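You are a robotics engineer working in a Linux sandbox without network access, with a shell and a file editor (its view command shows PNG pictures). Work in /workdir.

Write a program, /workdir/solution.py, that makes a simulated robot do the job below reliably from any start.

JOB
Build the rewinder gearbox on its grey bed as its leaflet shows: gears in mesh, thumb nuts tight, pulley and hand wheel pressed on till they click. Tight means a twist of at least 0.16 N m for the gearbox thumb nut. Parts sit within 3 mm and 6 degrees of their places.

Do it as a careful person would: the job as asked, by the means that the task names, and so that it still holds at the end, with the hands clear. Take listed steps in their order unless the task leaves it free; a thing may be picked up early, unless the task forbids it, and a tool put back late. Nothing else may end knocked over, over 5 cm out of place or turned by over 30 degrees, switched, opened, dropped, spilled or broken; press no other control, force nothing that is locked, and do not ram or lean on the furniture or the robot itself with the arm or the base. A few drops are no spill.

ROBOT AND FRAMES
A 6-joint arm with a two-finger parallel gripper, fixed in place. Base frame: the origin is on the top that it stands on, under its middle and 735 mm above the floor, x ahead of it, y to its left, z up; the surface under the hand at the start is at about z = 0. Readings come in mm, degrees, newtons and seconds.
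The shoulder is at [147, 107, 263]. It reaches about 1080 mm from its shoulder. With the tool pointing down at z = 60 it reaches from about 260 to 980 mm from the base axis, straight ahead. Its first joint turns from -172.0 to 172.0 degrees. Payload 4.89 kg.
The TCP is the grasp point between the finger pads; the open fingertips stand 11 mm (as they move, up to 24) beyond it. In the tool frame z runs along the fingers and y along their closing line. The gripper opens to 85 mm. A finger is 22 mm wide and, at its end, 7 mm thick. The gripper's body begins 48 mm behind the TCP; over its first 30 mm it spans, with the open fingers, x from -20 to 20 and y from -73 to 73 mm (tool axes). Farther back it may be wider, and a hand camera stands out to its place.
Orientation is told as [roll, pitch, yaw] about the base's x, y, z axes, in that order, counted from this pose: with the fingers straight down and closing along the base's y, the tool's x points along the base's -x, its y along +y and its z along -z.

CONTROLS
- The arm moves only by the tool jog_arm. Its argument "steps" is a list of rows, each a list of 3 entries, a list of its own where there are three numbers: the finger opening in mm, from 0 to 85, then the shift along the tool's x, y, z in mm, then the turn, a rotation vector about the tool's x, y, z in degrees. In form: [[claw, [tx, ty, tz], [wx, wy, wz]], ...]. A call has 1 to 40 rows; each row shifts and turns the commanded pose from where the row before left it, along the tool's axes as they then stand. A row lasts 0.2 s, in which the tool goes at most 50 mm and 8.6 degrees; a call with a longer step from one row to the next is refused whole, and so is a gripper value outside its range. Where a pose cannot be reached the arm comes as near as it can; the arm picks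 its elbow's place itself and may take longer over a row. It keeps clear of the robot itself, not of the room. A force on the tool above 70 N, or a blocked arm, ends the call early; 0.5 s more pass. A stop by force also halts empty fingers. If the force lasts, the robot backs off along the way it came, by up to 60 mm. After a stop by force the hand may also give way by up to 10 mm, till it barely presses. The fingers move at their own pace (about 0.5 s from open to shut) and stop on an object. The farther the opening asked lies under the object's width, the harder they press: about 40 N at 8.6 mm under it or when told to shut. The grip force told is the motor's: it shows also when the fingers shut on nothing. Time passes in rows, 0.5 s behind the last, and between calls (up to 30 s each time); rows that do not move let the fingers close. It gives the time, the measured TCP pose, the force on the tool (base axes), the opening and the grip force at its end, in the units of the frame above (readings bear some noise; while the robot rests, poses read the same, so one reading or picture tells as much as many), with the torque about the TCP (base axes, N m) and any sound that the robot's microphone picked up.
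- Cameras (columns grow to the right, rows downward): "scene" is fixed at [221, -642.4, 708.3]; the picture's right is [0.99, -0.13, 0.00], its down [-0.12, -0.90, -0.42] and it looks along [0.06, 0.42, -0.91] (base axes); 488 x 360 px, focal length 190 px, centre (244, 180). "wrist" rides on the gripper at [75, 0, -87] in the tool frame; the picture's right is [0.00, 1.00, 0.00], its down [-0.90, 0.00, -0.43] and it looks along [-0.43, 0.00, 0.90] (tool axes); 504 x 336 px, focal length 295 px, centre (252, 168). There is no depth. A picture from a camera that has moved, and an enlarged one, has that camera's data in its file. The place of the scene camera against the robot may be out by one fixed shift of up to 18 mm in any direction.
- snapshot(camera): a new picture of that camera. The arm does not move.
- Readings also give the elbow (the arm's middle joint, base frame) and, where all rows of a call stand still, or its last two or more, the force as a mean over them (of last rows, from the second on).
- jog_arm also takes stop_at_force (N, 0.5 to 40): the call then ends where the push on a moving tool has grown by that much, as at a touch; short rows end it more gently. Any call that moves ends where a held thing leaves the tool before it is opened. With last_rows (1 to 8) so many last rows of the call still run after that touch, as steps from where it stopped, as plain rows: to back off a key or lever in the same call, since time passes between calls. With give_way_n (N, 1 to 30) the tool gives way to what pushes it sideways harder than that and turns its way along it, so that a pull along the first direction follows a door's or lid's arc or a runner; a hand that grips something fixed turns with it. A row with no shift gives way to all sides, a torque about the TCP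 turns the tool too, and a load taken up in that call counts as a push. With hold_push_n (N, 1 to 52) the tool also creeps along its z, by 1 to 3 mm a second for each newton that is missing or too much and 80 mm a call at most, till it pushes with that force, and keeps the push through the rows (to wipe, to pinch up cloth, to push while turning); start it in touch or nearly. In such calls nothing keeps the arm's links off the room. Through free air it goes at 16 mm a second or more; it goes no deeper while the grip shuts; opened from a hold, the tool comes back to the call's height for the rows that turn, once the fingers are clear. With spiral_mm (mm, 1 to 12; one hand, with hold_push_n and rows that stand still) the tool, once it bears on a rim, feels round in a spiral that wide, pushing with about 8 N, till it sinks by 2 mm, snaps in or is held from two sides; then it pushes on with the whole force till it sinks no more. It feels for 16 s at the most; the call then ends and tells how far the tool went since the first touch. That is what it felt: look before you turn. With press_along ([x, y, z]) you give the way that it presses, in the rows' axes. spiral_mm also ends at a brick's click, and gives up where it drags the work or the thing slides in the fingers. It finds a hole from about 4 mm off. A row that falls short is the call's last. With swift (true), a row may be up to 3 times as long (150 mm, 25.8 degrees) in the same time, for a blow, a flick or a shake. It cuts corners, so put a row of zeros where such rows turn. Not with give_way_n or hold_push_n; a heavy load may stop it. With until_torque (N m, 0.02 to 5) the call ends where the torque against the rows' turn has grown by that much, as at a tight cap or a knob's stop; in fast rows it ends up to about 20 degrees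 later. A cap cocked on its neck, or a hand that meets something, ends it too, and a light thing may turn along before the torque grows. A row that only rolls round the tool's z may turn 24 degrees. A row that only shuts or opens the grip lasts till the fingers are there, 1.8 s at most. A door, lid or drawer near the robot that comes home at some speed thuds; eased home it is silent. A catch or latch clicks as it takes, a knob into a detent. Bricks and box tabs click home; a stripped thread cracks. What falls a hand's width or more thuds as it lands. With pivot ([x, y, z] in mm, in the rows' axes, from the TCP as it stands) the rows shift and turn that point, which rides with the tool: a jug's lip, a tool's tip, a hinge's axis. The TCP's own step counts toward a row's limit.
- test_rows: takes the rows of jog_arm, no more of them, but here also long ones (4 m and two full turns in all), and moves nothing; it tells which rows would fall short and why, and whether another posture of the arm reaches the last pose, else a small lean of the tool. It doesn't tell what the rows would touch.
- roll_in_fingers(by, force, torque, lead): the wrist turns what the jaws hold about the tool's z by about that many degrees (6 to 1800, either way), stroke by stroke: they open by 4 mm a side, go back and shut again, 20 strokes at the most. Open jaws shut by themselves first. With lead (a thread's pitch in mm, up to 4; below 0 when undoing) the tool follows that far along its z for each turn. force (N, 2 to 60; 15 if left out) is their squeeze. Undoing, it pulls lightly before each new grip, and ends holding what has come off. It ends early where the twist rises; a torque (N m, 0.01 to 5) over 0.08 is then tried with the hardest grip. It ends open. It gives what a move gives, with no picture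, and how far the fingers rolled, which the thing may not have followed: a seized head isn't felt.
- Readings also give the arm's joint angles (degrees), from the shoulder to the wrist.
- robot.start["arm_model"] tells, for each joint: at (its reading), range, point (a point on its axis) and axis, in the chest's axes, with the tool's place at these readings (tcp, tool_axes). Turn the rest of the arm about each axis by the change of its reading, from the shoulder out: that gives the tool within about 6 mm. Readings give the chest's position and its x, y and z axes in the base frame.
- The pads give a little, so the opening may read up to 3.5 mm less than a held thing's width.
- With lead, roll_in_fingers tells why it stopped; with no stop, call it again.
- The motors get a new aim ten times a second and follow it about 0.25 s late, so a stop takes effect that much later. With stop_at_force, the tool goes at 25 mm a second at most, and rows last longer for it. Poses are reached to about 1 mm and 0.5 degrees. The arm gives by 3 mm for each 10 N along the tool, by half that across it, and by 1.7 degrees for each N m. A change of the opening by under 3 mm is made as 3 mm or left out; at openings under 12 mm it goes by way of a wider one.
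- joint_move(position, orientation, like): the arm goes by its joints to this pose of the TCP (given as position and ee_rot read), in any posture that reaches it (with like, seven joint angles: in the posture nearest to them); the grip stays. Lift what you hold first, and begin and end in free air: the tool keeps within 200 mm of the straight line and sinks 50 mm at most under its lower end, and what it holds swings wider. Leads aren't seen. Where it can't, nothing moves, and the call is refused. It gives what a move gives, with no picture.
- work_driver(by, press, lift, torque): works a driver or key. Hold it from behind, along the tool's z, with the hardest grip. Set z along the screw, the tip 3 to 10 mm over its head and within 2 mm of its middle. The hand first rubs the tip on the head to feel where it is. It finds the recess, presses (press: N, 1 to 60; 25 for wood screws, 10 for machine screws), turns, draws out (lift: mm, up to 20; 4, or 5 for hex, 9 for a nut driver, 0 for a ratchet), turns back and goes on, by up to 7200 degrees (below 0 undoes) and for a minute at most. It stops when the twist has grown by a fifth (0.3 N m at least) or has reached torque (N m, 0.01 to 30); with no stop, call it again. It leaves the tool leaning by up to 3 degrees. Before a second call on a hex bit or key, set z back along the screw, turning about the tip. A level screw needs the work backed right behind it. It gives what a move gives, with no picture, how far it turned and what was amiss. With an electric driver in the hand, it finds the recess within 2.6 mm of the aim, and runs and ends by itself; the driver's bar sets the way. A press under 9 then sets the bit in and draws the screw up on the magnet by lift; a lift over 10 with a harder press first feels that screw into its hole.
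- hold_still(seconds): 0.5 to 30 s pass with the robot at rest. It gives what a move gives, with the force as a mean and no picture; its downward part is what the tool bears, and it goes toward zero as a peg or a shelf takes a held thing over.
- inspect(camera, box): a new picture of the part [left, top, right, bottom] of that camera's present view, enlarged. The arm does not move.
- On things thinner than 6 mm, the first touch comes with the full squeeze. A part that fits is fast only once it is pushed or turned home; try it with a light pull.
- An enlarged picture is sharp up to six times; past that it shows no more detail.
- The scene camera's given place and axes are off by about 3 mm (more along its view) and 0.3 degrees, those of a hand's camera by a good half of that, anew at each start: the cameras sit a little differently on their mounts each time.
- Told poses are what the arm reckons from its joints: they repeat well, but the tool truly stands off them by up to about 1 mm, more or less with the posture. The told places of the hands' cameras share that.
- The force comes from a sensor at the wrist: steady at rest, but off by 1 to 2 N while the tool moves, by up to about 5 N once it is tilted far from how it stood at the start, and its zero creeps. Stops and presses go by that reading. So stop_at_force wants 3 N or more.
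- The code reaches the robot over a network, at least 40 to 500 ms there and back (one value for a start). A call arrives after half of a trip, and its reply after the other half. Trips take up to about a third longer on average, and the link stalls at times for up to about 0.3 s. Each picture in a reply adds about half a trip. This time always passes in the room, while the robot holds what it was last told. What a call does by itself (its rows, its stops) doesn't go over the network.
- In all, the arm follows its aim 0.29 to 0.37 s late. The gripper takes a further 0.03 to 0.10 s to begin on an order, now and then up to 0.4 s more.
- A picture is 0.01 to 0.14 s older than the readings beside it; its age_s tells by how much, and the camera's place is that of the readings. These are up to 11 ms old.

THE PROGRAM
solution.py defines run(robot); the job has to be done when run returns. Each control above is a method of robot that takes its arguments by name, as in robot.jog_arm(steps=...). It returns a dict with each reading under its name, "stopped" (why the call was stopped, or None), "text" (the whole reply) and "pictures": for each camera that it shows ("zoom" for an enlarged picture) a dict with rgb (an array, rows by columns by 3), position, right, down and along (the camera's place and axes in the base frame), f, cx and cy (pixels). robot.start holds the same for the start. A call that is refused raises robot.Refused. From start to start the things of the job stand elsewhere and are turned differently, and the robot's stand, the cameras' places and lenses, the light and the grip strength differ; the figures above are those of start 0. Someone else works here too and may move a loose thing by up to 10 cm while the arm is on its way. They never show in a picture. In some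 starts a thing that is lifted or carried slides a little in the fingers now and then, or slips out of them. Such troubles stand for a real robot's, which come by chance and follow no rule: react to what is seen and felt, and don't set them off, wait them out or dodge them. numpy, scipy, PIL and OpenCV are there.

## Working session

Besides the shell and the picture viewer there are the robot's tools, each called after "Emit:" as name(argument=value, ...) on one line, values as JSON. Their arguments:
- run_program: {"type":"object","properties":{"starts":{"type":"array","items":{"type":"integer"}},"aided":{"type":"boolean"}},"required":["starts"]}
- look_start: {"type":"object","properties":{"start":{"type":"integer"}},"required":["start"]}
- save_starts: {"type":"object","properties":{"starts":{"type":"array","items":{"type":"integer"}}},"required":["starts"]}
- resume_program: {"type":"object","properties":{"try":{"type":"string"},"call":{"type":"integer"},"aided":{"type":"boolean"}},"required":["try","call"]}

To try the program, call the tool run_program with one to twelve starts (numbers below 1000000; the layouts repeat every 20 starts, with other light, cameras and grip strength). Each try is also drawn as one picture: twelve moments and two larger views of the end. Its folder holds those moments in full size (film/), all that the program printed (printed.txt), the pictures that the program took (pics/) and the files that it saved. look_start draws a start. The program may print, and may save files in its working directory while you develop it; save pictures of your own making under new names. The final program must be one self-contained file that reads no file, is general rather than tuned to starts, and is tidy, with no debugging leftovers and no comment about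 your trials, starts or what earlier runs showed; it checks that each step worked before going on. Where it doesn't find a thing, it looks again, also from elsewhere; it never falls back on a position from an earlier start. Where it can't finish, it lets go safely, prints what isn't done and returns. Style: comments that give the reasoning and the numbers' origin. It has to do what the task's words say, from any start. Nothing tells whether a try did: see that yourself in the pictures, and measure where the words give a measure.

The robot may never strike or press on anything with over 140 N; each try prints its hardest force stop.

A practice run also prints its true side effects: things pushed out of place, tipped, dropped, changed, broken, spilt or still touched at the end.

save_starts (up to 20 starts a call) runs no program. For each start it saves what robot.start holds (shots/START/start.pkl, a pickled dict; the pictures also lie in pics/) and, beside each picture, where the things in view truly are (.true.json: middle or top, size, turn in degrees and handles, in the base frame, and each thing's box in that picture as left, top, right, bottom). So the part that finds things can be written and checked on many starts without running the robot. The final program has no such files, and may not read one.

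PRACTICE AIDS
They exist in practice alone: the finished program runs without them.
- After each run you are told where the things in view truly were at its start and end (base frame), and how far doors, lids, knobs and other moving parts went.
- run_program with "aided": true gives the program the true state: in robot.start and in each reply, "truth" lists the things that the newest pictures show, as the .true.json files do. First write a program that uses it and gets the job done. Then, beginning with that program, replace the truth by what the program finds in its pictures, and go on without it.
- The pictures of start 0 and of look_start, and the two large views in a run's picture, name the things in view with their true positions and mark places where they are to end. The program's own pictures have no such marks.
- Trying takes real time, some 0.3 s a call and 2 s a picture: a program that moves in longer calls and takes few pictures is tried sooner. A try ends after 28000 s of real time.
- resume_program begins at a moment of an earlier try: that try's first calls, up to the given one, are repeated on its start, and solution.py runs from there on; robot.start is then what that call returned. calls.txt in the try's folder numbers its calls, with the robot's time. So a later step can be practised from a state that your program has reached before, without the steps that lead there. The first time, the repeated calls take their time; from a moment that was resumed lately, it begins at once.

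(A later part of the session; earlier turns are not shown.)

Emit:
run_program(starts=[26,32,33,34,35,36,37,38,39,40,41,42])

```text
start 26: the program ran to its end; ended at 1089 s after 643 calls; force stops 0; side effects: none; picture: runs/035_start26/film.png
truly, at the start (base frame, mm): steel shaft middle [407.0, -26.0, 40.0], turned -24.0 degrees; short gear spacer middle [367.0, -218.0, 4.0], turned 152.0 degrees; purple gear wheel middle [818.0, -258.0, 31.0], turned -54.0 degrees; steel shaft middle [438.0, -40.0, 40.0], turned -24.0 degrees; medium gear spacer middle [548.0, -37.0, 9.0], turned -157.0 degrees; green gear wheel middle [520.0, -195.0, 10.0], turned -113.0 degrees; steel shaft middle [469.0, -54.0, 40.0], turned -24.0 degrees; long gear spacer middle [340.0, -181.0, 14.0], turned -31.0 degrees; yellow gear wheel middle [877.0, -522.0, 10.0], turned 55.0 degrees; steel shaft middle [500.0, -68.0, 40.0], turned -24.0 degrees; extra long gear spacer middle [530.0, 128.0, 19.0], turned 9.0 degrees; orange gear wheel middle [575.0, 52.0, 16.0], turned 30.0 degrees; cover pillar middle [874.0, -381.0, 25.0], turned 157.0 degrees; cover pillar middle [839.0, -470.0, 25.0], turned -159.0 degrees; gearbox cover middle [559.0, -505.0, 4.0], turned 148.0 degrees; gearbox thumb nut middle [618.0, -83.0, 7.0], turned 129.0 degrees
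truly, at the end (base frame, mm): purple gear wheel middle [627.0, -195.0, 61.0], turned -59.0 degrees; steel shaft middle [677.0, -246.0, 42.0], turned -31.0 degrees; green gear wheel middle [652.0, -221.0, 50.0], turned -115.0 degrees; steel shaft middle [652.0, -221.0, 42.0], turned -27.0 degrees; yellow gear wheel middle [677.0, -246.0, 60.0], turned 155.0 degrees; orange gear wheel middle [703.0, -272.0, 76.0], turned 17.0 degrees; cover pillar middle [594.0, -162.0, 47.0], turned 163.0 degrees; cover pillar middle [735.0, -304.0, 47.0], turned -169.0 degrees; gearbox cover middle [665.0, -234.0, 75.0], turned 135.0 degrees; gearbox thumb nut middle [594.0, -163.0, 86.0], turned 10.0 degrees; gearbox thumb nut middle [735.0, -304.0, 86.0], turned 99.0 degrees; belt pulley middle [627.0, -195.0, 88.0], turned 84.0 degrees; hand wheel middle [703.0, -272.0, 100.0], turned -29.0 degrees; gearbox leaflet middle [847.0, -69.0, 133.0], turned -43.0 degrees; shaft rack middle [454.0, -47.0, 10.0], turned -24.0 degrees
done

start 32: the program ran to its end; ended at 1152 s after 722 calls; force stops 0; side effects: none; picture: runs/035_start32/film.png
truly, at the start (base frame, mm): steel shaft middle [404.0, -81.0, 40.0], turned -47.0 degrees; purple gear wheel middle [848.0, -486.0, 31.0], turned 109.0 degrees; steel shaft middle [427.0, -106.0, 40.0], turned -47.0 degrees; medium gear spacer middle [425.0, -314.0, 9.0], turned 83.0 degrees; green gear wheel middle [351.0, -384.0, 10.0], turned -129.0 degrees; steel shaft middle [451.0, -130.0, 40.0], turned -47.0 degrees; long gear spacer middle [518.0, -206.0, 14.0], turned -36.0 degrees; yellow gear wheel middle [682.0, -497.0, 10.0], turned -58.0 degrees; steel shaft middle [474.0, -155.0, 40.0], turned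 -47.0 degrees; extra long gear spacer middle [412.0, -227.0, 19.0], turned 34.0 degrees; orange gear wheel middle [288.0, -140.0, 16.0], turned -177.0 degrees; cover pillar middle [714.0, -681.0, 25.0], turned 167.0 degrees; cover pillar middle [616.0, -299.0, 25.0], turned 40.0 degrees; gearbox cover middle [412.0, -472.0, 4.0], turned 69.0 degrees; gearbox thumb nut middle [779.0, -650.0, 7.0], turned 39.0 degrees; gearbox thumb nut middle [460.0, -622.0, 7.0], turned 135.0 degrees
truly, at the end (base frame, mm): purple gear wheel middle [521.0, -301.0, 61.0], turned -151.0 degrees; steel shaft middle [571.0, -352.0, 42.0], turned -60.0 degrees; green gear wheel middle [545.0, -326.0, 50.0], turned -98.0 degrees; steel shaft middle [545.0, -326.0, 42.0], turned -56.0 degrees; yellow gear wheel middle [571.0, -352.0, 60.0], turned -92.0 degrees; orange gear wheel middle [596.0, -378.0, 76.0], turned -54.0 degrees; cover pillar middle [629.0, -409.0, 47.0], turned -74.0 degrees; cover pillar middle [488.0, -268.0, 47.0], turned 87.0 degrees; gearbox cover middle [558.0, -339.0, 75.0], turned 135.0 degrees; gearbox thumb nut middle [629.0, -410.0, 86.0], turned 104.0 degrees; gearbox thumb nut middle [488.0, -268.0, 86.0], turned 173.0 degrees; belt pulley middle [521.0, -301.0, 88.0], turned -34.0 degrees; hand wheel middle [596.0, -378.0, 100.0], turned 35.0 degrees; gearbox leaflet middle [711.0, -152.0, 133.0], turned -43.0 degrees; shaft rack middle [439.0, -118.0, 10.0], turned -46.0 degrees
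done

start 33: the program ran to its end; ended at 1029 s after 623 calls; force stops 0; side effects: none; picture: runs/035_start33/film.png
truly, at the start (base frame, mm): steel shaft middle [524.0, 51.0, 40.0], turned -43.0 degrees; short gear spacer middle [731.0, -203.0, 4.0], turned -80.0 degrees; purple gear wheel middle [835.0, -359.0, 31.0], turned -8.0 degrees; steel shaft middle [549.0, 28.0, 40.0], turned -43.0 degrees; medium gear spacer middle [618.0, -76.0, 9.0], turned 116.0 degrees; green gear wheel middle [385.0, 90.0, 10.0], turned 14.0 degrees; steel shaft middle [574.0, 5.0, 40.0], turned -43.0 degrees; yellow gear wheel middle [630.0, -397.0, 10.0], turned -175.0 degrees; steel shaft middle [599.0, -18.0, 40.0], turned -43.0 degrees; extra long gear spacer middle [527.0, -132.0, 19.0], turned 48.0 degrees; orange gear wheel middle [694.0, -133.0, 16.0], turned -31.0 degrees; cover pillar middle [611.0, -303.0, 25.0], turned -80.0 degrees; cover pillar middle [721.0, -446.0, 25.0], turned -58.0 degrees; gearbox cover middle [407.0, -223.0, 4.0], turned 173.0 degrees; gearbox thumb nut middle [474.0, -344.0, 7.0], turned 50.0 degrees; gearbox thumb nut middle [536.0, -432.0, 7.0], turned -115.0 degrees
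truly, at the end (base frame, mm): purple gear wheel middle [626.0, -195.0, 61.0], turned 3.0 degrees; steel shaft middle [677.0, -246.0, 42.0], turned -61.0 degrees; green gear wheel middle [651.0, -220.0, 50.0], turned -24.0 degrees; steel shaft middle [651.0, -220.0, 42.0], turned -60.0 degrees; yellow gear wheel middle [677.0, -246.0, 60.0], turned -160.0 degrees; orange gear wheel middle [703.0, -272.0, 76.0], turned -35.0 degrees; cover pillar middle [735.0, -304.0, 47.0], turned -85.0 degrees; cover pillar middle [594.0, -162.0, 47.0], turned -44.0 degrees; gearbox cover middle [664.0, -233.0, 75.0], turned 135.0 degrees; gearbox thumb nut middle [735.0, -304.0, 86.0], turned 67.0 degrees; gearbox thumb nut middle [594.0, -162.0, 86.0], turned -91.0 degrees; belt pulley middle [626.0, -195.0, 88.0], turned -19.0 degrees; hand wheel middle [703.0, -272.0, 100.0], turned 102.0 degrees; gearbox leaflet middle [833.0, -59.0, 133.0], turned -46.0 degrees; shaft rack middle [561.0, 16.0, 10.0], turned -42.0 degrees
done

start 34: the program ran to its end; ended at 1122 s after 658 calls; force stops 0; side effects: none; picture: runs/035_start34/film.png
truly, at the start (base frame, mm): steel shaft middle [404.0, -88.0, 40.0], turned -58.0 degrees; short gear spacer middle [705.0, -222.0, 4.0], turned -76.0 degrees; purple gear wheel middle [763.0, -695.0, 31.0], turned -77.0 degrees; steel shaft middle [423.0, -117.0, 40.0], turned -58.0 degrees; medium gear spacer middle [468.0, -58.0, 9.0], turned -6.0 degrees; green gear wheel middle [534.0, 1.0, 10.0], turned 165.0 degrees; steel shaft middle [441.0, -146.0, 40.0], turned -58.0 degrees; long gear spacer middle [500.0, -82.0, 14.0], turned 22.0 degrees; yellow gear wheel middle [827.0, -355.0, 10.0], turned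 128.0 degrees; steel shaft middle [459.0, -175.0, 40.0], turned -58.0 degrees; extra long gear spacer middle [343.0, -304.0, 19.0], turned 116.0 degrees; orange gear wheel middle [207.0, -105.0, 16.0], turned 133.0 degrees; cover pillar middle [855.0, -531.0, 25.0], turned 137.0 degrees; cover pillar middle [740.0, -365.0, 25.0], turned 173.0 degrees; gearbox cover middle [718.0, -492.0, 4.0], turned -44.0 degrees; gearbox thumb nut middle [559.0, -316.0, 7.0], turned -31.0 degrees
truly, at the end (base frame, mm): purple gear wheel middle [591.0, -231.0, 61.0], turned 45.0 degrees; steel shaft middle [642.0, -282.0, 42.0], turned -64.0 degrees; green gear wheel middle [617.0, -256.0, 50.0], turned 134.0 degrees; steel shaft middle [617.0, -256.0, 42.0], turned -63.0 degrees; yellow gear wheel middle [642.0, -282.0, 60.0], turned 118.0 degrees; orange gear wheel middle [668.0, -307.0, 76.0], turned 84.0 degrees; cover pillar middle [700.0, -340.0, 47.0], turned -135.0 degrees; cover pillar middle [558.0, -198.0, 47.0], turned -177.0 degrees; gearbox cover middle [630.0, -269.0, 75.0], turned -45.0 degrees; gearbox thumb nut middle [559.0, -198.0, 86.0], turned -81.0 degrees; gearbox thumb nut middle [700.0, -339.0, 86.0], turned 153.0 degrees; belt pulley middle [591.0, -231.0, 88.0], turned -159.0 degrees; hand wheel middle [668.0, -307.0, 100.0], turned 113.0 degrees; shaft rack middle [432.0, -132.0, 10.0], turned -58.0 degrees; gearbox leaflet middle [814.0, -108.0, 133.0], turned -46.0 degrees
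done

start 35: the program ran to its end; ended at 1400 s after 820 calls; force stops 0; side effects: none; picture: runs/035_start35/film.png
truly, at the start (base frame, mm): short gear spacer middle [587.0, -243.0, 4.0], turned 108.0 degrees; purple gear wheel middle [303.0, -249.0, 31.0], turned 169.0 degrees; green gear wheel middle [899.0, -302.0, 10.0], turned -81.0 degrees; steel shaft middle [789.0, -407.0, 40.0], turned 177.0 degrees; long gear spacer middle [422.0, -136.0, 14.0], turned 7.0 degrees; yellow gear wheel middle [441.0, -51.0, 10.0], turned 78.0 degrees; steel shaft middle [755.0, -406.0, 40.0], turned 177.0 degrees; orange gear wheel middle [795.0, -333.0, 16.0], turned -29.0 degrees; cover pillar middle [494.0, -368.0, 25.0], turned -92.0 degrees; cover pillar middle [163.0, -303.0, 25.0], turned 109.0 degrees; gearbox cover middle [841.0, -96.0, 4.0], turned 159.0 degrees; gearbox thumb nut middle [526.0, -106.0, 7.0], turned 162.0 degrees; gearbox thumb nut middle [384.0, -290.0, 7.0], turned -115.0 degrees; belt pulley middle [338.0, -354.0, 7.0], turned -76.0 degrees; hand wheel middle [543.0, -177.0, 19.0], turned -34.0 degrees; gearbox leaflet middle [505.0, -528.0, 133.0], turned 179.0 degrees
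truly, at the end (base frame, mm): purple gear wheel middle [619.0, -305.0, 61.0], turned -168.0 degrees; steel shaft middle [583.0, -305.0, 42.0], turned -174.0 degrees; green gear wheel middle [583.0, -305.0, 50.0], turned -49.0 degrees; steel shaft middle [547.0, -305.0, 42.0], turned -170.0 degrees; yellow gear wheel middle [547.0, -304.0, 60.0], turned 95.0 degrees; orange gear wheel middle [511.0, -305.0, 76.0], turned 0.0 degrees; cover pillar middle [665.0, -305.0, 47.0], turned -37.0 degrees; cover pillar middle [465.0, -305.0, 47.0], turned -167.0 degrees; gearbox cover middle [565.0, -305.0, 75.0], turned 180.0 degrees; gearbox thumb nut middle [665.0, -305.0, 86.0], turned -174.0 degrees; gearbox thumb nut middle [465.0, -305.0, 86.0], turned -51.0 degrees; belt pulley middle [619.0, -305.0, 88.0], turned -4.0 degrees; hand wheel middle [511.0, -305.0, 100.0], turned -14.0 degrees; gearbox leaflet middle [489.0, -530.0, 133.0], turned 179.0 degrees; shaft rack middle [806.0, -408.0, 10.0], turned 177.0 degrees
done

start 36: the program ran to its end; ended at 1273 s after 688 calls; force stops 1, the hardest at 70 N; side effects: none; picture: runs/035_start36/film.png
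truly, at the start (base frame, mm): purple gear wheel middle [233.0, -348.0, 31.0], turned 169.0 degrees; green gear wheel middle [654.0, -398.0, 10.0], turned -1.0 degrees; yellow gear wheel middle [460.0, -391.0, 10.0], turned -47.0 degrees; orange gear wheel middle [964.0, -331.0, 16.0], turned -119.0 degrees; cover pillar middle [454.0, -210.0, 25.0], turned 44.0 degrees; cover pillar middle [590.0, -401.0, 25.0], turned 168.0 degrees; gearbox cover middle [646.0, -229.0, 4.0], turned 174.0 degrees; gearbox thumb nut middle [408.0, -131.0, 7.0], turned -161.0 degrees; gearbox thumb nut middle [290.0, -421.0, 7.0], turned -12.0 degrees; belt pulley middle [299.0, -182.0, 7.0], turned 179.0 degrees; hand wheel middle [375.0, -263.0, 19.0], turned 66.0 degrees; black lead plug middle [125.0, -297.0, 6.0], turned 180.0 degrees; black motor lead middle [107.0, -202.0, 2.0]; gearbox leaflet middle [569.0, -550.0, 133.0], turned -179.0 degrees
truly, at the end (base frame, mm): purple gear wheel middle [620.0, -305.0, 61.0], turned -152.0 degrees; steel shaft middle [583.0, -305.0, 42.0], turned -178.0 degrees; green gear wheel middle [584.0, -305.0, 50.0], turned 16.0 degrees; steel shaft middle [547.0, -305.0, 42.0], turned 179.0 degrees; yellow gear wheel middle [548.0, -306.0, 60.0], turned -22.0 degrees; orange gear wheel middle [512.0, -306.0, 76.0], turned -5.0 degrees; cover pillar middle [665.0, -305.0, 47.0], turned 60.0 degrees; cover pillar middle [465.0, -305.0, 47.0], turned -143.0 degrees; gearbox cover middle [565.0, -306.0, 75.0], turned -180.0 degrees; gearbox thumb nut middle [665.0, -305.0, 86.0], turned -127.0 degrees; gearbox thumb nut middle [465.0, -305.0, 86.0], turned 58.0 degrees; belt pulley middle [620.0, -305.0, 88.0], turned -115.0 degrees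; hand wheel middle [512.0, -306.0, 100.0], turned 111.0 degrees; shaft rack middle [802.0, -331.0, 10.0], turned -161.0 degrees; gearbox leaflet middle [569.0, -550.0, 133.0], turned -179.0 degrees
truly, parts that move: brown flat box lid flap turns from 90 (shut) to 0 (open) degrees: 0 at the start, 0 to 0 on the way, 0 at the end
done

start 37: the program ran to its end; ended at 1044 s after 637 calls; force stops 0; side effects: none; picture: runs/035_start37/film.png
truly, at the start (base frame, mm): steel shaft middle [497.0, -53.0, 40.0], turned -15.0 degrees; purple gear wheel middle [904.0, -311.0, 31.0], turned -131.0 degrees; steel shaft middle [530.0, -62.0, 40.0], turned -15.0 degrees; medium gear spacer middle [475.0, -163.0, 9.0], turned -129.0 degrees; green gear wheel middle [457.0, -342.0, 10.0], turned -89.0 degrees; steel shaft middle [563.0, -70.0, 40.0], turned -15.0 degrees; long gear spacer middle [836.0, -279.0, 14.0], turned -179.0 degrees; yellow gear wheel middle [635.0, -292.0, 10.0], turned -39.0 degrees; steel shaft middle [596.0, -79.0, 40.0], turned -15.0 degrees; extra long gear spacer middle [304.0, -127.0, 19.0], turned -89.0 degrees; orange gear wheel middle [378.0, 8.0, 16.0], turned 147.0 degrees; cover pillar middle [814.0, -478.0, 25.0], turned -55.0 degrees; cover pillar middle [754.0, -596.0, 25.0], turned -81.0 degrees; gearbox cover middle [572.0, -318.0, 4.0], turned -47.0 degrees; gearbox thumb nut middle [728.0, -194.0, 7.0], turned 162.0 degrees; gearbox thumb nut middle [546.0, -207.0, 7.0], turned 101.0 degrees
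truly, at the end (base frame, mm): purple gear wheel middle [626.0, -195.0, 61.0], turned -128.0 degrees; steel shaft middle [677.0, -246.0, 42.0], turned -16.0 degrees; green gear wheel middle [651.0, -220.0, 50.0], turned -79.0 degrees; steel shaft middle [651.0, -220.0, 42.0], turned -21.0 degrees; yellow gear wheel middle [677.0, -246.0, 60.0], turned -101.0 degrees; orange gear wheel middle [702.0, -271.0, 76.0], turned 133.0 degrees; cover pillar middle [735.0, -304.0, 47.0], turned -61.0 degrees; cover pillar middle [594.0, -162.0, 47.0], turned -63.0 degrees; gearbox cover middle [664.0, -234.0, 75.0], turned -45.0 degrees; gearbox thumb nut middle [735.0, -304.0, 86.0], turned -118.0 degrees; gearbox thumb nut middle [594.0, -162.0, 86.0], turned 41.0 degrees; belt pulley middle [626.0, -195.0, 88.0], turned 175.0 degrees; hand wheel middle [702.0, -271.0, 100.0], turned -63.0 degrees; shaft rack middle [547.0, -66.0, 10.0], turned -15.0 degrees; gearbox leaflet middle [765.0, 8.0, 133.0], turned -39.0 degrees
done

start 38: the program ran to its end; ended at 1142 s after 653 calls; force stops 0; side effects: none; picture: runs/035_start38/film.png
truly, at the start (base frame, mm): steel shaft middle [443.0, -109.0, 40.0], turned -44.0 degrees; short gear spacer middle [339.0, -247.0, 4.0], turned -150.0 degrees; purple gear wheel middle [636.0, -277.0, 31.0], turned 111.0 degrees; steel shaft middle [468.0, -132.0, 40.0], turned -44.0 degrees; medium gear spacer middle [329.0, -323.0, 9.0], turned -101.0 degrees; green gear wheel middle [342.0, -40.0, 10.0], turned -152.0 degrees; steel shaft middle [492.0, -156.0, 40.0], turned -44.0 degrees; long gear spacer middle [542.0, -512.0, 14.0], turned -110.0 degrees; yellow gear wheel middle [801.0, -622.0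, 10.0], turned 110.0 degrees; extra long gear spacer middle [550.0, -207.0, 19.0], turned 37.0 degrees; orange gear wheel middle [499.0, -423.0, 16.0], turned 100.0 degrees; cover pillar middle [774.0, -420.0, 25.0], turned 105.0 degrees; cover pillar middle [512.0, -606.0, 25.0], turned -167.0 degrees; gearbox cover middle [351.0, -416.0, 4.0], turned 59.0 degrees; gearbox thumb nut middle [416.0, -549.0, 7.0], turned -120.0 degrees; gearbox thumb nut middle [473.0, -508.0, 7.0], turned 64.0 degrees
truly, at the end (base frame, mm): purple gear wheel middle [521.0, -302.0, 61.0], turned 105.0 degrees; steel shaft middle [571.0, -352.0, 42.0], turned -56.0 degrees; green gear wheel middle [546.0, -327.0, 50.0], turned -60.0 degrees; steel shaft middle [546.0, -327.0, 42.0], turned -56.0 degrees; yellow gear wheel middle [571.0, -353.0, 60.0], turned -145.0 degrees; orange gear wheel middle [597.0, -378.0, 76.0], turned 113.0 degrees; gearbox cover middle [559.0, -340.0, 75.0], turned 135.0 degrees; gearbox thumb nut middle [629.0, -410.0, 86.0], turned 89.0 degrees; belt pulley middle [521.0, -302.0, 88.0], turned -116.0 degrees; hand wheel middle [597.0, -378.0, 100.0], turned 150.0 degrees; shaft rack middle [480.0, -144.0, 10.0], turned -44.0 degrees; gearbox leaflet middle [746.0, -169.0, 133.0], turned -46.0 degrees
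done

start 39: the program ran to its end; ended at 1518 s after 866 calls; force stops 1, the hardest at 70 N; side effects: none; picture: runs/035_start39/film.png
truly, at the start (base frame, mm): purple gear wheel middle [856.0, 220.0, 31.0], turned 51.0 degrees; steel shaft middle [278.0, 203.0, 40.0], turned -26.0 degrees; medium gear spacer middle [416.0, 289.0, 9.0], turned -17.0 degrees; green gear wheel middle [493.0, -39.0, 10.0], turned 7.0 degrees; long gear spacer middle [533.0, 282.0, 14.0], turned -1.0 degrees; yellow gear wheel middle [942.0, 221.0, 10.0], turned -96.0 degrees; steel shaft middle [340.0, 173.0, 40.0], turned -26.0 degrees; extra long gear spacer middle [688.0, 48.0, 19.0], turned -4.0 degrees; orange gear wheel middle [256.0, 411.0, 16.0], turned 65.0 degrees; cover pillar middle [529.0, 26.0, 25.0], turned -169.0 degrees; cover pillar middle [627.0, 157.0, 25.0], turned -67.0 degrees; gearbox cover middle [529.0, 89.0, 4.0], turned 9.0 degrees; gearbox thumb nut middle [697.0, -45.0, 7.0], turned -106.0 degrees; gearbox thumb nut middle [528.0, 153.0, 7.0], turned 11.0 degrees; belt pulley middle [891.0, 389.0, 7.0], turned -54.0 degrees; hand wheel middle [868.0, 37.0, 19.0], turned -149.0 degrees
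truly, at the end (base frame, mm): purple gear wheel middle [531.0, 205.0, 61.0], turned 60.0 degrees; steel shaft middle [603.0, 205.0, 42.0], turned -39.0 degrees; green gear wheel middle [567.0, 205.0, 50.0], turned 29.0 degrees; steel shaft middle [567.0, 205.0, 42.0], turned -25.0 degrees; yellow gear wheel middle [603.0, 205.0, 60.0], turned -104.0 degrees; orange gear wheel middle [640.0, 205.0, 76.0], turned 36.0 degrees; cover pillar middle [485.0, 205.0, 47.0], turned -140.0 degrees; cover pillar middle [685.0, 205.0, 47.0], turned -149.0 degrees; gearbox cover middle [585.0, 205.0, 75.0], turned 0.0 degrees; gearbox thumb nut middle [685.0, 205.0, 86.0], turned -61.0 degrees; gearbox thumb nut middle [485.0, 205.0, 86.0], turned 179.0 degrees; belt pulley middle [531.0, 205.0, 88.0], turned -95.0 degrees; hand wheel middle [640.0, 205.0, 100.0], turned -138.0 degrees; gearbox leaflet middle [584.0, 451.0, 133.0], turned 0.0 degrees; shaft rack middle [294.0, 196.0, 10.0], turned -25.0 degrees
done

start 40: the program ran to its end; ended at 1222 s after 661 calls; force stops 0; side effects: none; picture: runs/035_start40/film.png
truly, at the start (base frame, mm): steel shaft middle [407.0, -215.0, 40.0], turned -17.0 degrees; short gear spacer middle [401.0, -371.0, 4.0], turned -22.0 degrees; purple gear wheel middle [677.0, -607.0, 31.0], turned 49.0 degrees; steel shaft middle [439.0, -225.0, 40.0], turned -17.0 degrees; medium gear spacer middle [275.0, -355.0, 9.0], turned 49.0 degrees; green gear wheel middle [338.0, -111.0, 10.0], turned -48.0 degrees; steel shaft middle [472.0, -235.0, 40.0], turned -17.0 degrees; long gear spacer middle [157.0, -459.0, 14.0], turned -164.0 degrees; yellow gear wheel middle [764.0, -531.0, 10.0], turned 40.0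 degrees; steel shaft middle [504.0, -245.0, 40.0], turned -17.0 degrees; extra long gear spacer middle [206.0, -78.0, 19.0], turned 105.0 degrees; orange gear wheel middle [384.0, -25.0, 16.0], turned -109.0 degrees; cover pillar middle [683.0, -460.0, 25.0], turned -88.0 degrees; cover pillar middle [540.0, -615.0, 25.0], turned 13.0 degrees; gearbox cover middle [410.0, -529.0, 4.0], turned -70.0 degrees; gearbox thumb nut middle [479.0, -444.0, 7.0], turned 23.0 degrees
truly, at the end (base frame, mm): purple gear wheel middle [485.0, -337.0, 61.0], turned 41.0 degrees; steel shaft middle [536.0, -388.0, 42.0], turned -15.0 degrees; green gear wheel middle [511.0, -362.0, 50.0], turned -41.0 degrees; steel shaft middle [511.0, -362.0, 42.0], turned -15.0 degrees; yellow gear wheel middle [536.0, -388.0, 60.0], turned 40.0 degrees; orange gear wheel middle [561.0, -413.0, 76.0], turned -160.0 degrees; gearbox cover middle [524.0, -375.0, 75.0], turned -45.0 degrees; gearbox thumb nut middle [594.0, -446.0, 86.0], turned -103.0 degrees; belt pulley middle [485.0, -337.0, 88.0], turned 18.0 degrees; hand wheel middle [561.0, -413.0, 100.0], turned 138.0 degrees; shaft rack middle [456.0, -230.0, 10.0], turned -17.0 degrees; gearbox leaflet middle [681.0, -179.0, 133.0], turned -45.0 degrees
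truly, parts that move: brown flat box lid flap turns from 90 (shut) to 0 (open) degrees: 0 at the start, 0 to 0 on the way, 0 at the end; brown flat box right lid wing turns from 90 (shut) to 0 (open) degrees: 0 at the start, 0 to 0 on the way, 0 at the end
done

start 41: the program ran to its end; ended at 1370 s after 648 calls; force stops 0; side effects: none; picture: runs/035_start41/film.png
truly, at the start (base frame, mm): steel shaft middle [478.0, -23.0, 40.0], turned -50.0 degrees; short gear spacer middle [703.0, -259.0, 4.0], turned 175.0 degrees; purple gear wheel middle [418.0, -376.0, 31.0], turned -115.0 degrees; steel shaft middle [500.0, -49.0, 40.0], turned -50.0 degrees; medium gear spacer middle [293.0, -189.0, 9.0], turned 115.0 degrees; green gear wheel middle [535.0, 50.0, 10.0], turned 109.0 degrees; steel shaft middle [522.0, -75.0, 40.0], turned -50.0 degrees; long gear spacer middle [767.0, -252.0, 14.0], turned 54.0 degrees; yellow gear wheel middle [745.0, -419.0, 10.0], turned 9.0 degrees; steel shaft middle [544.0, -101.0, 40.0], turned -50.0 degrees; extra long gear spacer middle [329.0, -86.0, 19.0], turned -147.0 degrees; orange gear wheel middle [461.0, -170.0, 16.0], turned 158.0 degrees; cover pillar middle [846.0, -382.0, 25.0], turned -138.0 degrees; cover pillar middle [812.0, -306.0, 25.0], turned 143.0 degrees; gearbox cover middle [490.0, -299.0, 4.0], turned 135.0 degrees; gearbox thumb nut middle [610.0, -414.0, 7.0], turned 174.0 degrees
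truly, at the end (base frame, mm): purple gear wheel middle [591.0, -230.0, 61.0], turned -86.0 degrees; steel shaft middle [642.0, -281.0, 42.0], turned -74.0 degrees; green gear wheel middle [616.0, -256.0, 50.0], turned 80.0 degrees; steel shaft middle [616.0, -256.0, 42.0], turned -58.0 degrees; yellow gear wheel middle [642.0, -282.0, 60.0], turned -18.0 degrees; orange gear wheel middle [667.0, -307.0, 76.0], turned 167.0 degrees; cover pillar middle [699.0, -339.0, 47.0], turned -150.0 degrees; cover pillar middle [559.0, -197.0, 47.0], turned 139.0 degrees; gearbox cover middle [629.0, -269.0, 75.0], turned 135.0 degrees; gearbox thumb nut middle [558.0, -198.0, 86.0], turned -177.0 degrees; gearbox thumb nut middle [700.0, -339.0, 86.0], turned -161.0 degrees; belt pulley middle [591.0, -230.0, 88.0], turned -33.0 degrees; hand wheel middle [667.0, -307.0, 100.0], turned -153.0 degrees; shaft rack middle [511.0, -62.0, 10.0], turned -50.0 degrees; gearbox leaflet middle [823.0, -107.0, 133.0], turned -42.0 degrees
done

start 42: the program ran to its end; ended at 1499 s after 886 calls; force stops 0; side effects: none; picture: runs/035_start42/film.png
truly, at the start (base frame, mm): steel shaft middle [323.0, -114.0, 40.0], turned -37.0 degrees; purple gear wheel middle [729.0, -635.0, 31.0], turned 55.0 degrees; steel shaft middle [351.0, -134.0, 40.0], turned -37.0 degrees; medium gear spacer middle [324.0, -358.0, 9.0], turned 126.0 degrees; green gear wheel middle [253.0, -395.0, 10.0], turned -52.0 degrees; steel shaft middle [378.0, -154.0, 40.0], turned -37.0 degrees; long gear spacer middle [291.0, -342.0, 14.0], turned 117.0 degrees; yellow gear wheel middle [863.0, -433.0, 10.0], turned 83.0 degrees; extra long gear spacer middle [298.0,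 -273.0, 19.0], turned 68.0 degrees; orange gear wheel middle [258.0, -65.0, 16.0], turned 160.0 degrees; cover pillar middle [635.0, -576.0, 25.0], turned 93.0 degrees; cover pillar middle [569.0, -579.0, 25.0], turned 132.0 degrees; gearbox cover middle [429.0, -481.0, 4.0], turned -25.0 degrees; gearbox thumb nut middle [661.0, -708.0, 7.0], turned 101.0 degrees; gearbox thumb nut middle [583.0, -290.0, 7.0], turned 50.0 degrees; belt pulley middle [658.0, -519.0, 7.0], turned -100.0 degrees
truly, at the end (base frame, mm): purple gear wheel middle [485.0, -337.0, 61.0], turned 147.0 degrees; steel shaft middle [536.0, -388.0, 42.0], turned -35.0 degrees; green gear wheel middle [510.0, -362.0, 50.0], turned -7.0 degrees; steel shaft middle [511.0, -362.0, 42.0], turned -33.0 degrees; yellow gear wheel middle [536.0, -388.0, 60.0], turned 23.0 degrees; orange gear wheel middle [562.0, -413.0, 76.0], turned 73.0 degrees; gearbox cover middle [523.0, -375.0, 75.0], turned -45.0 degrees; gearbox thumb nut middle [594.0, -445.0, 86.0], turned -146.0 degrees; belt pulley middle [485.0, -337.0, 88.0], turned -43.0 degrees; hand wheel middle [562.0, -413.0, 100.0], turned 0.0 degrees; gearbox leaflet middle [695.0, -201.0, 133.0], turned -49.0 degrees
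done
```

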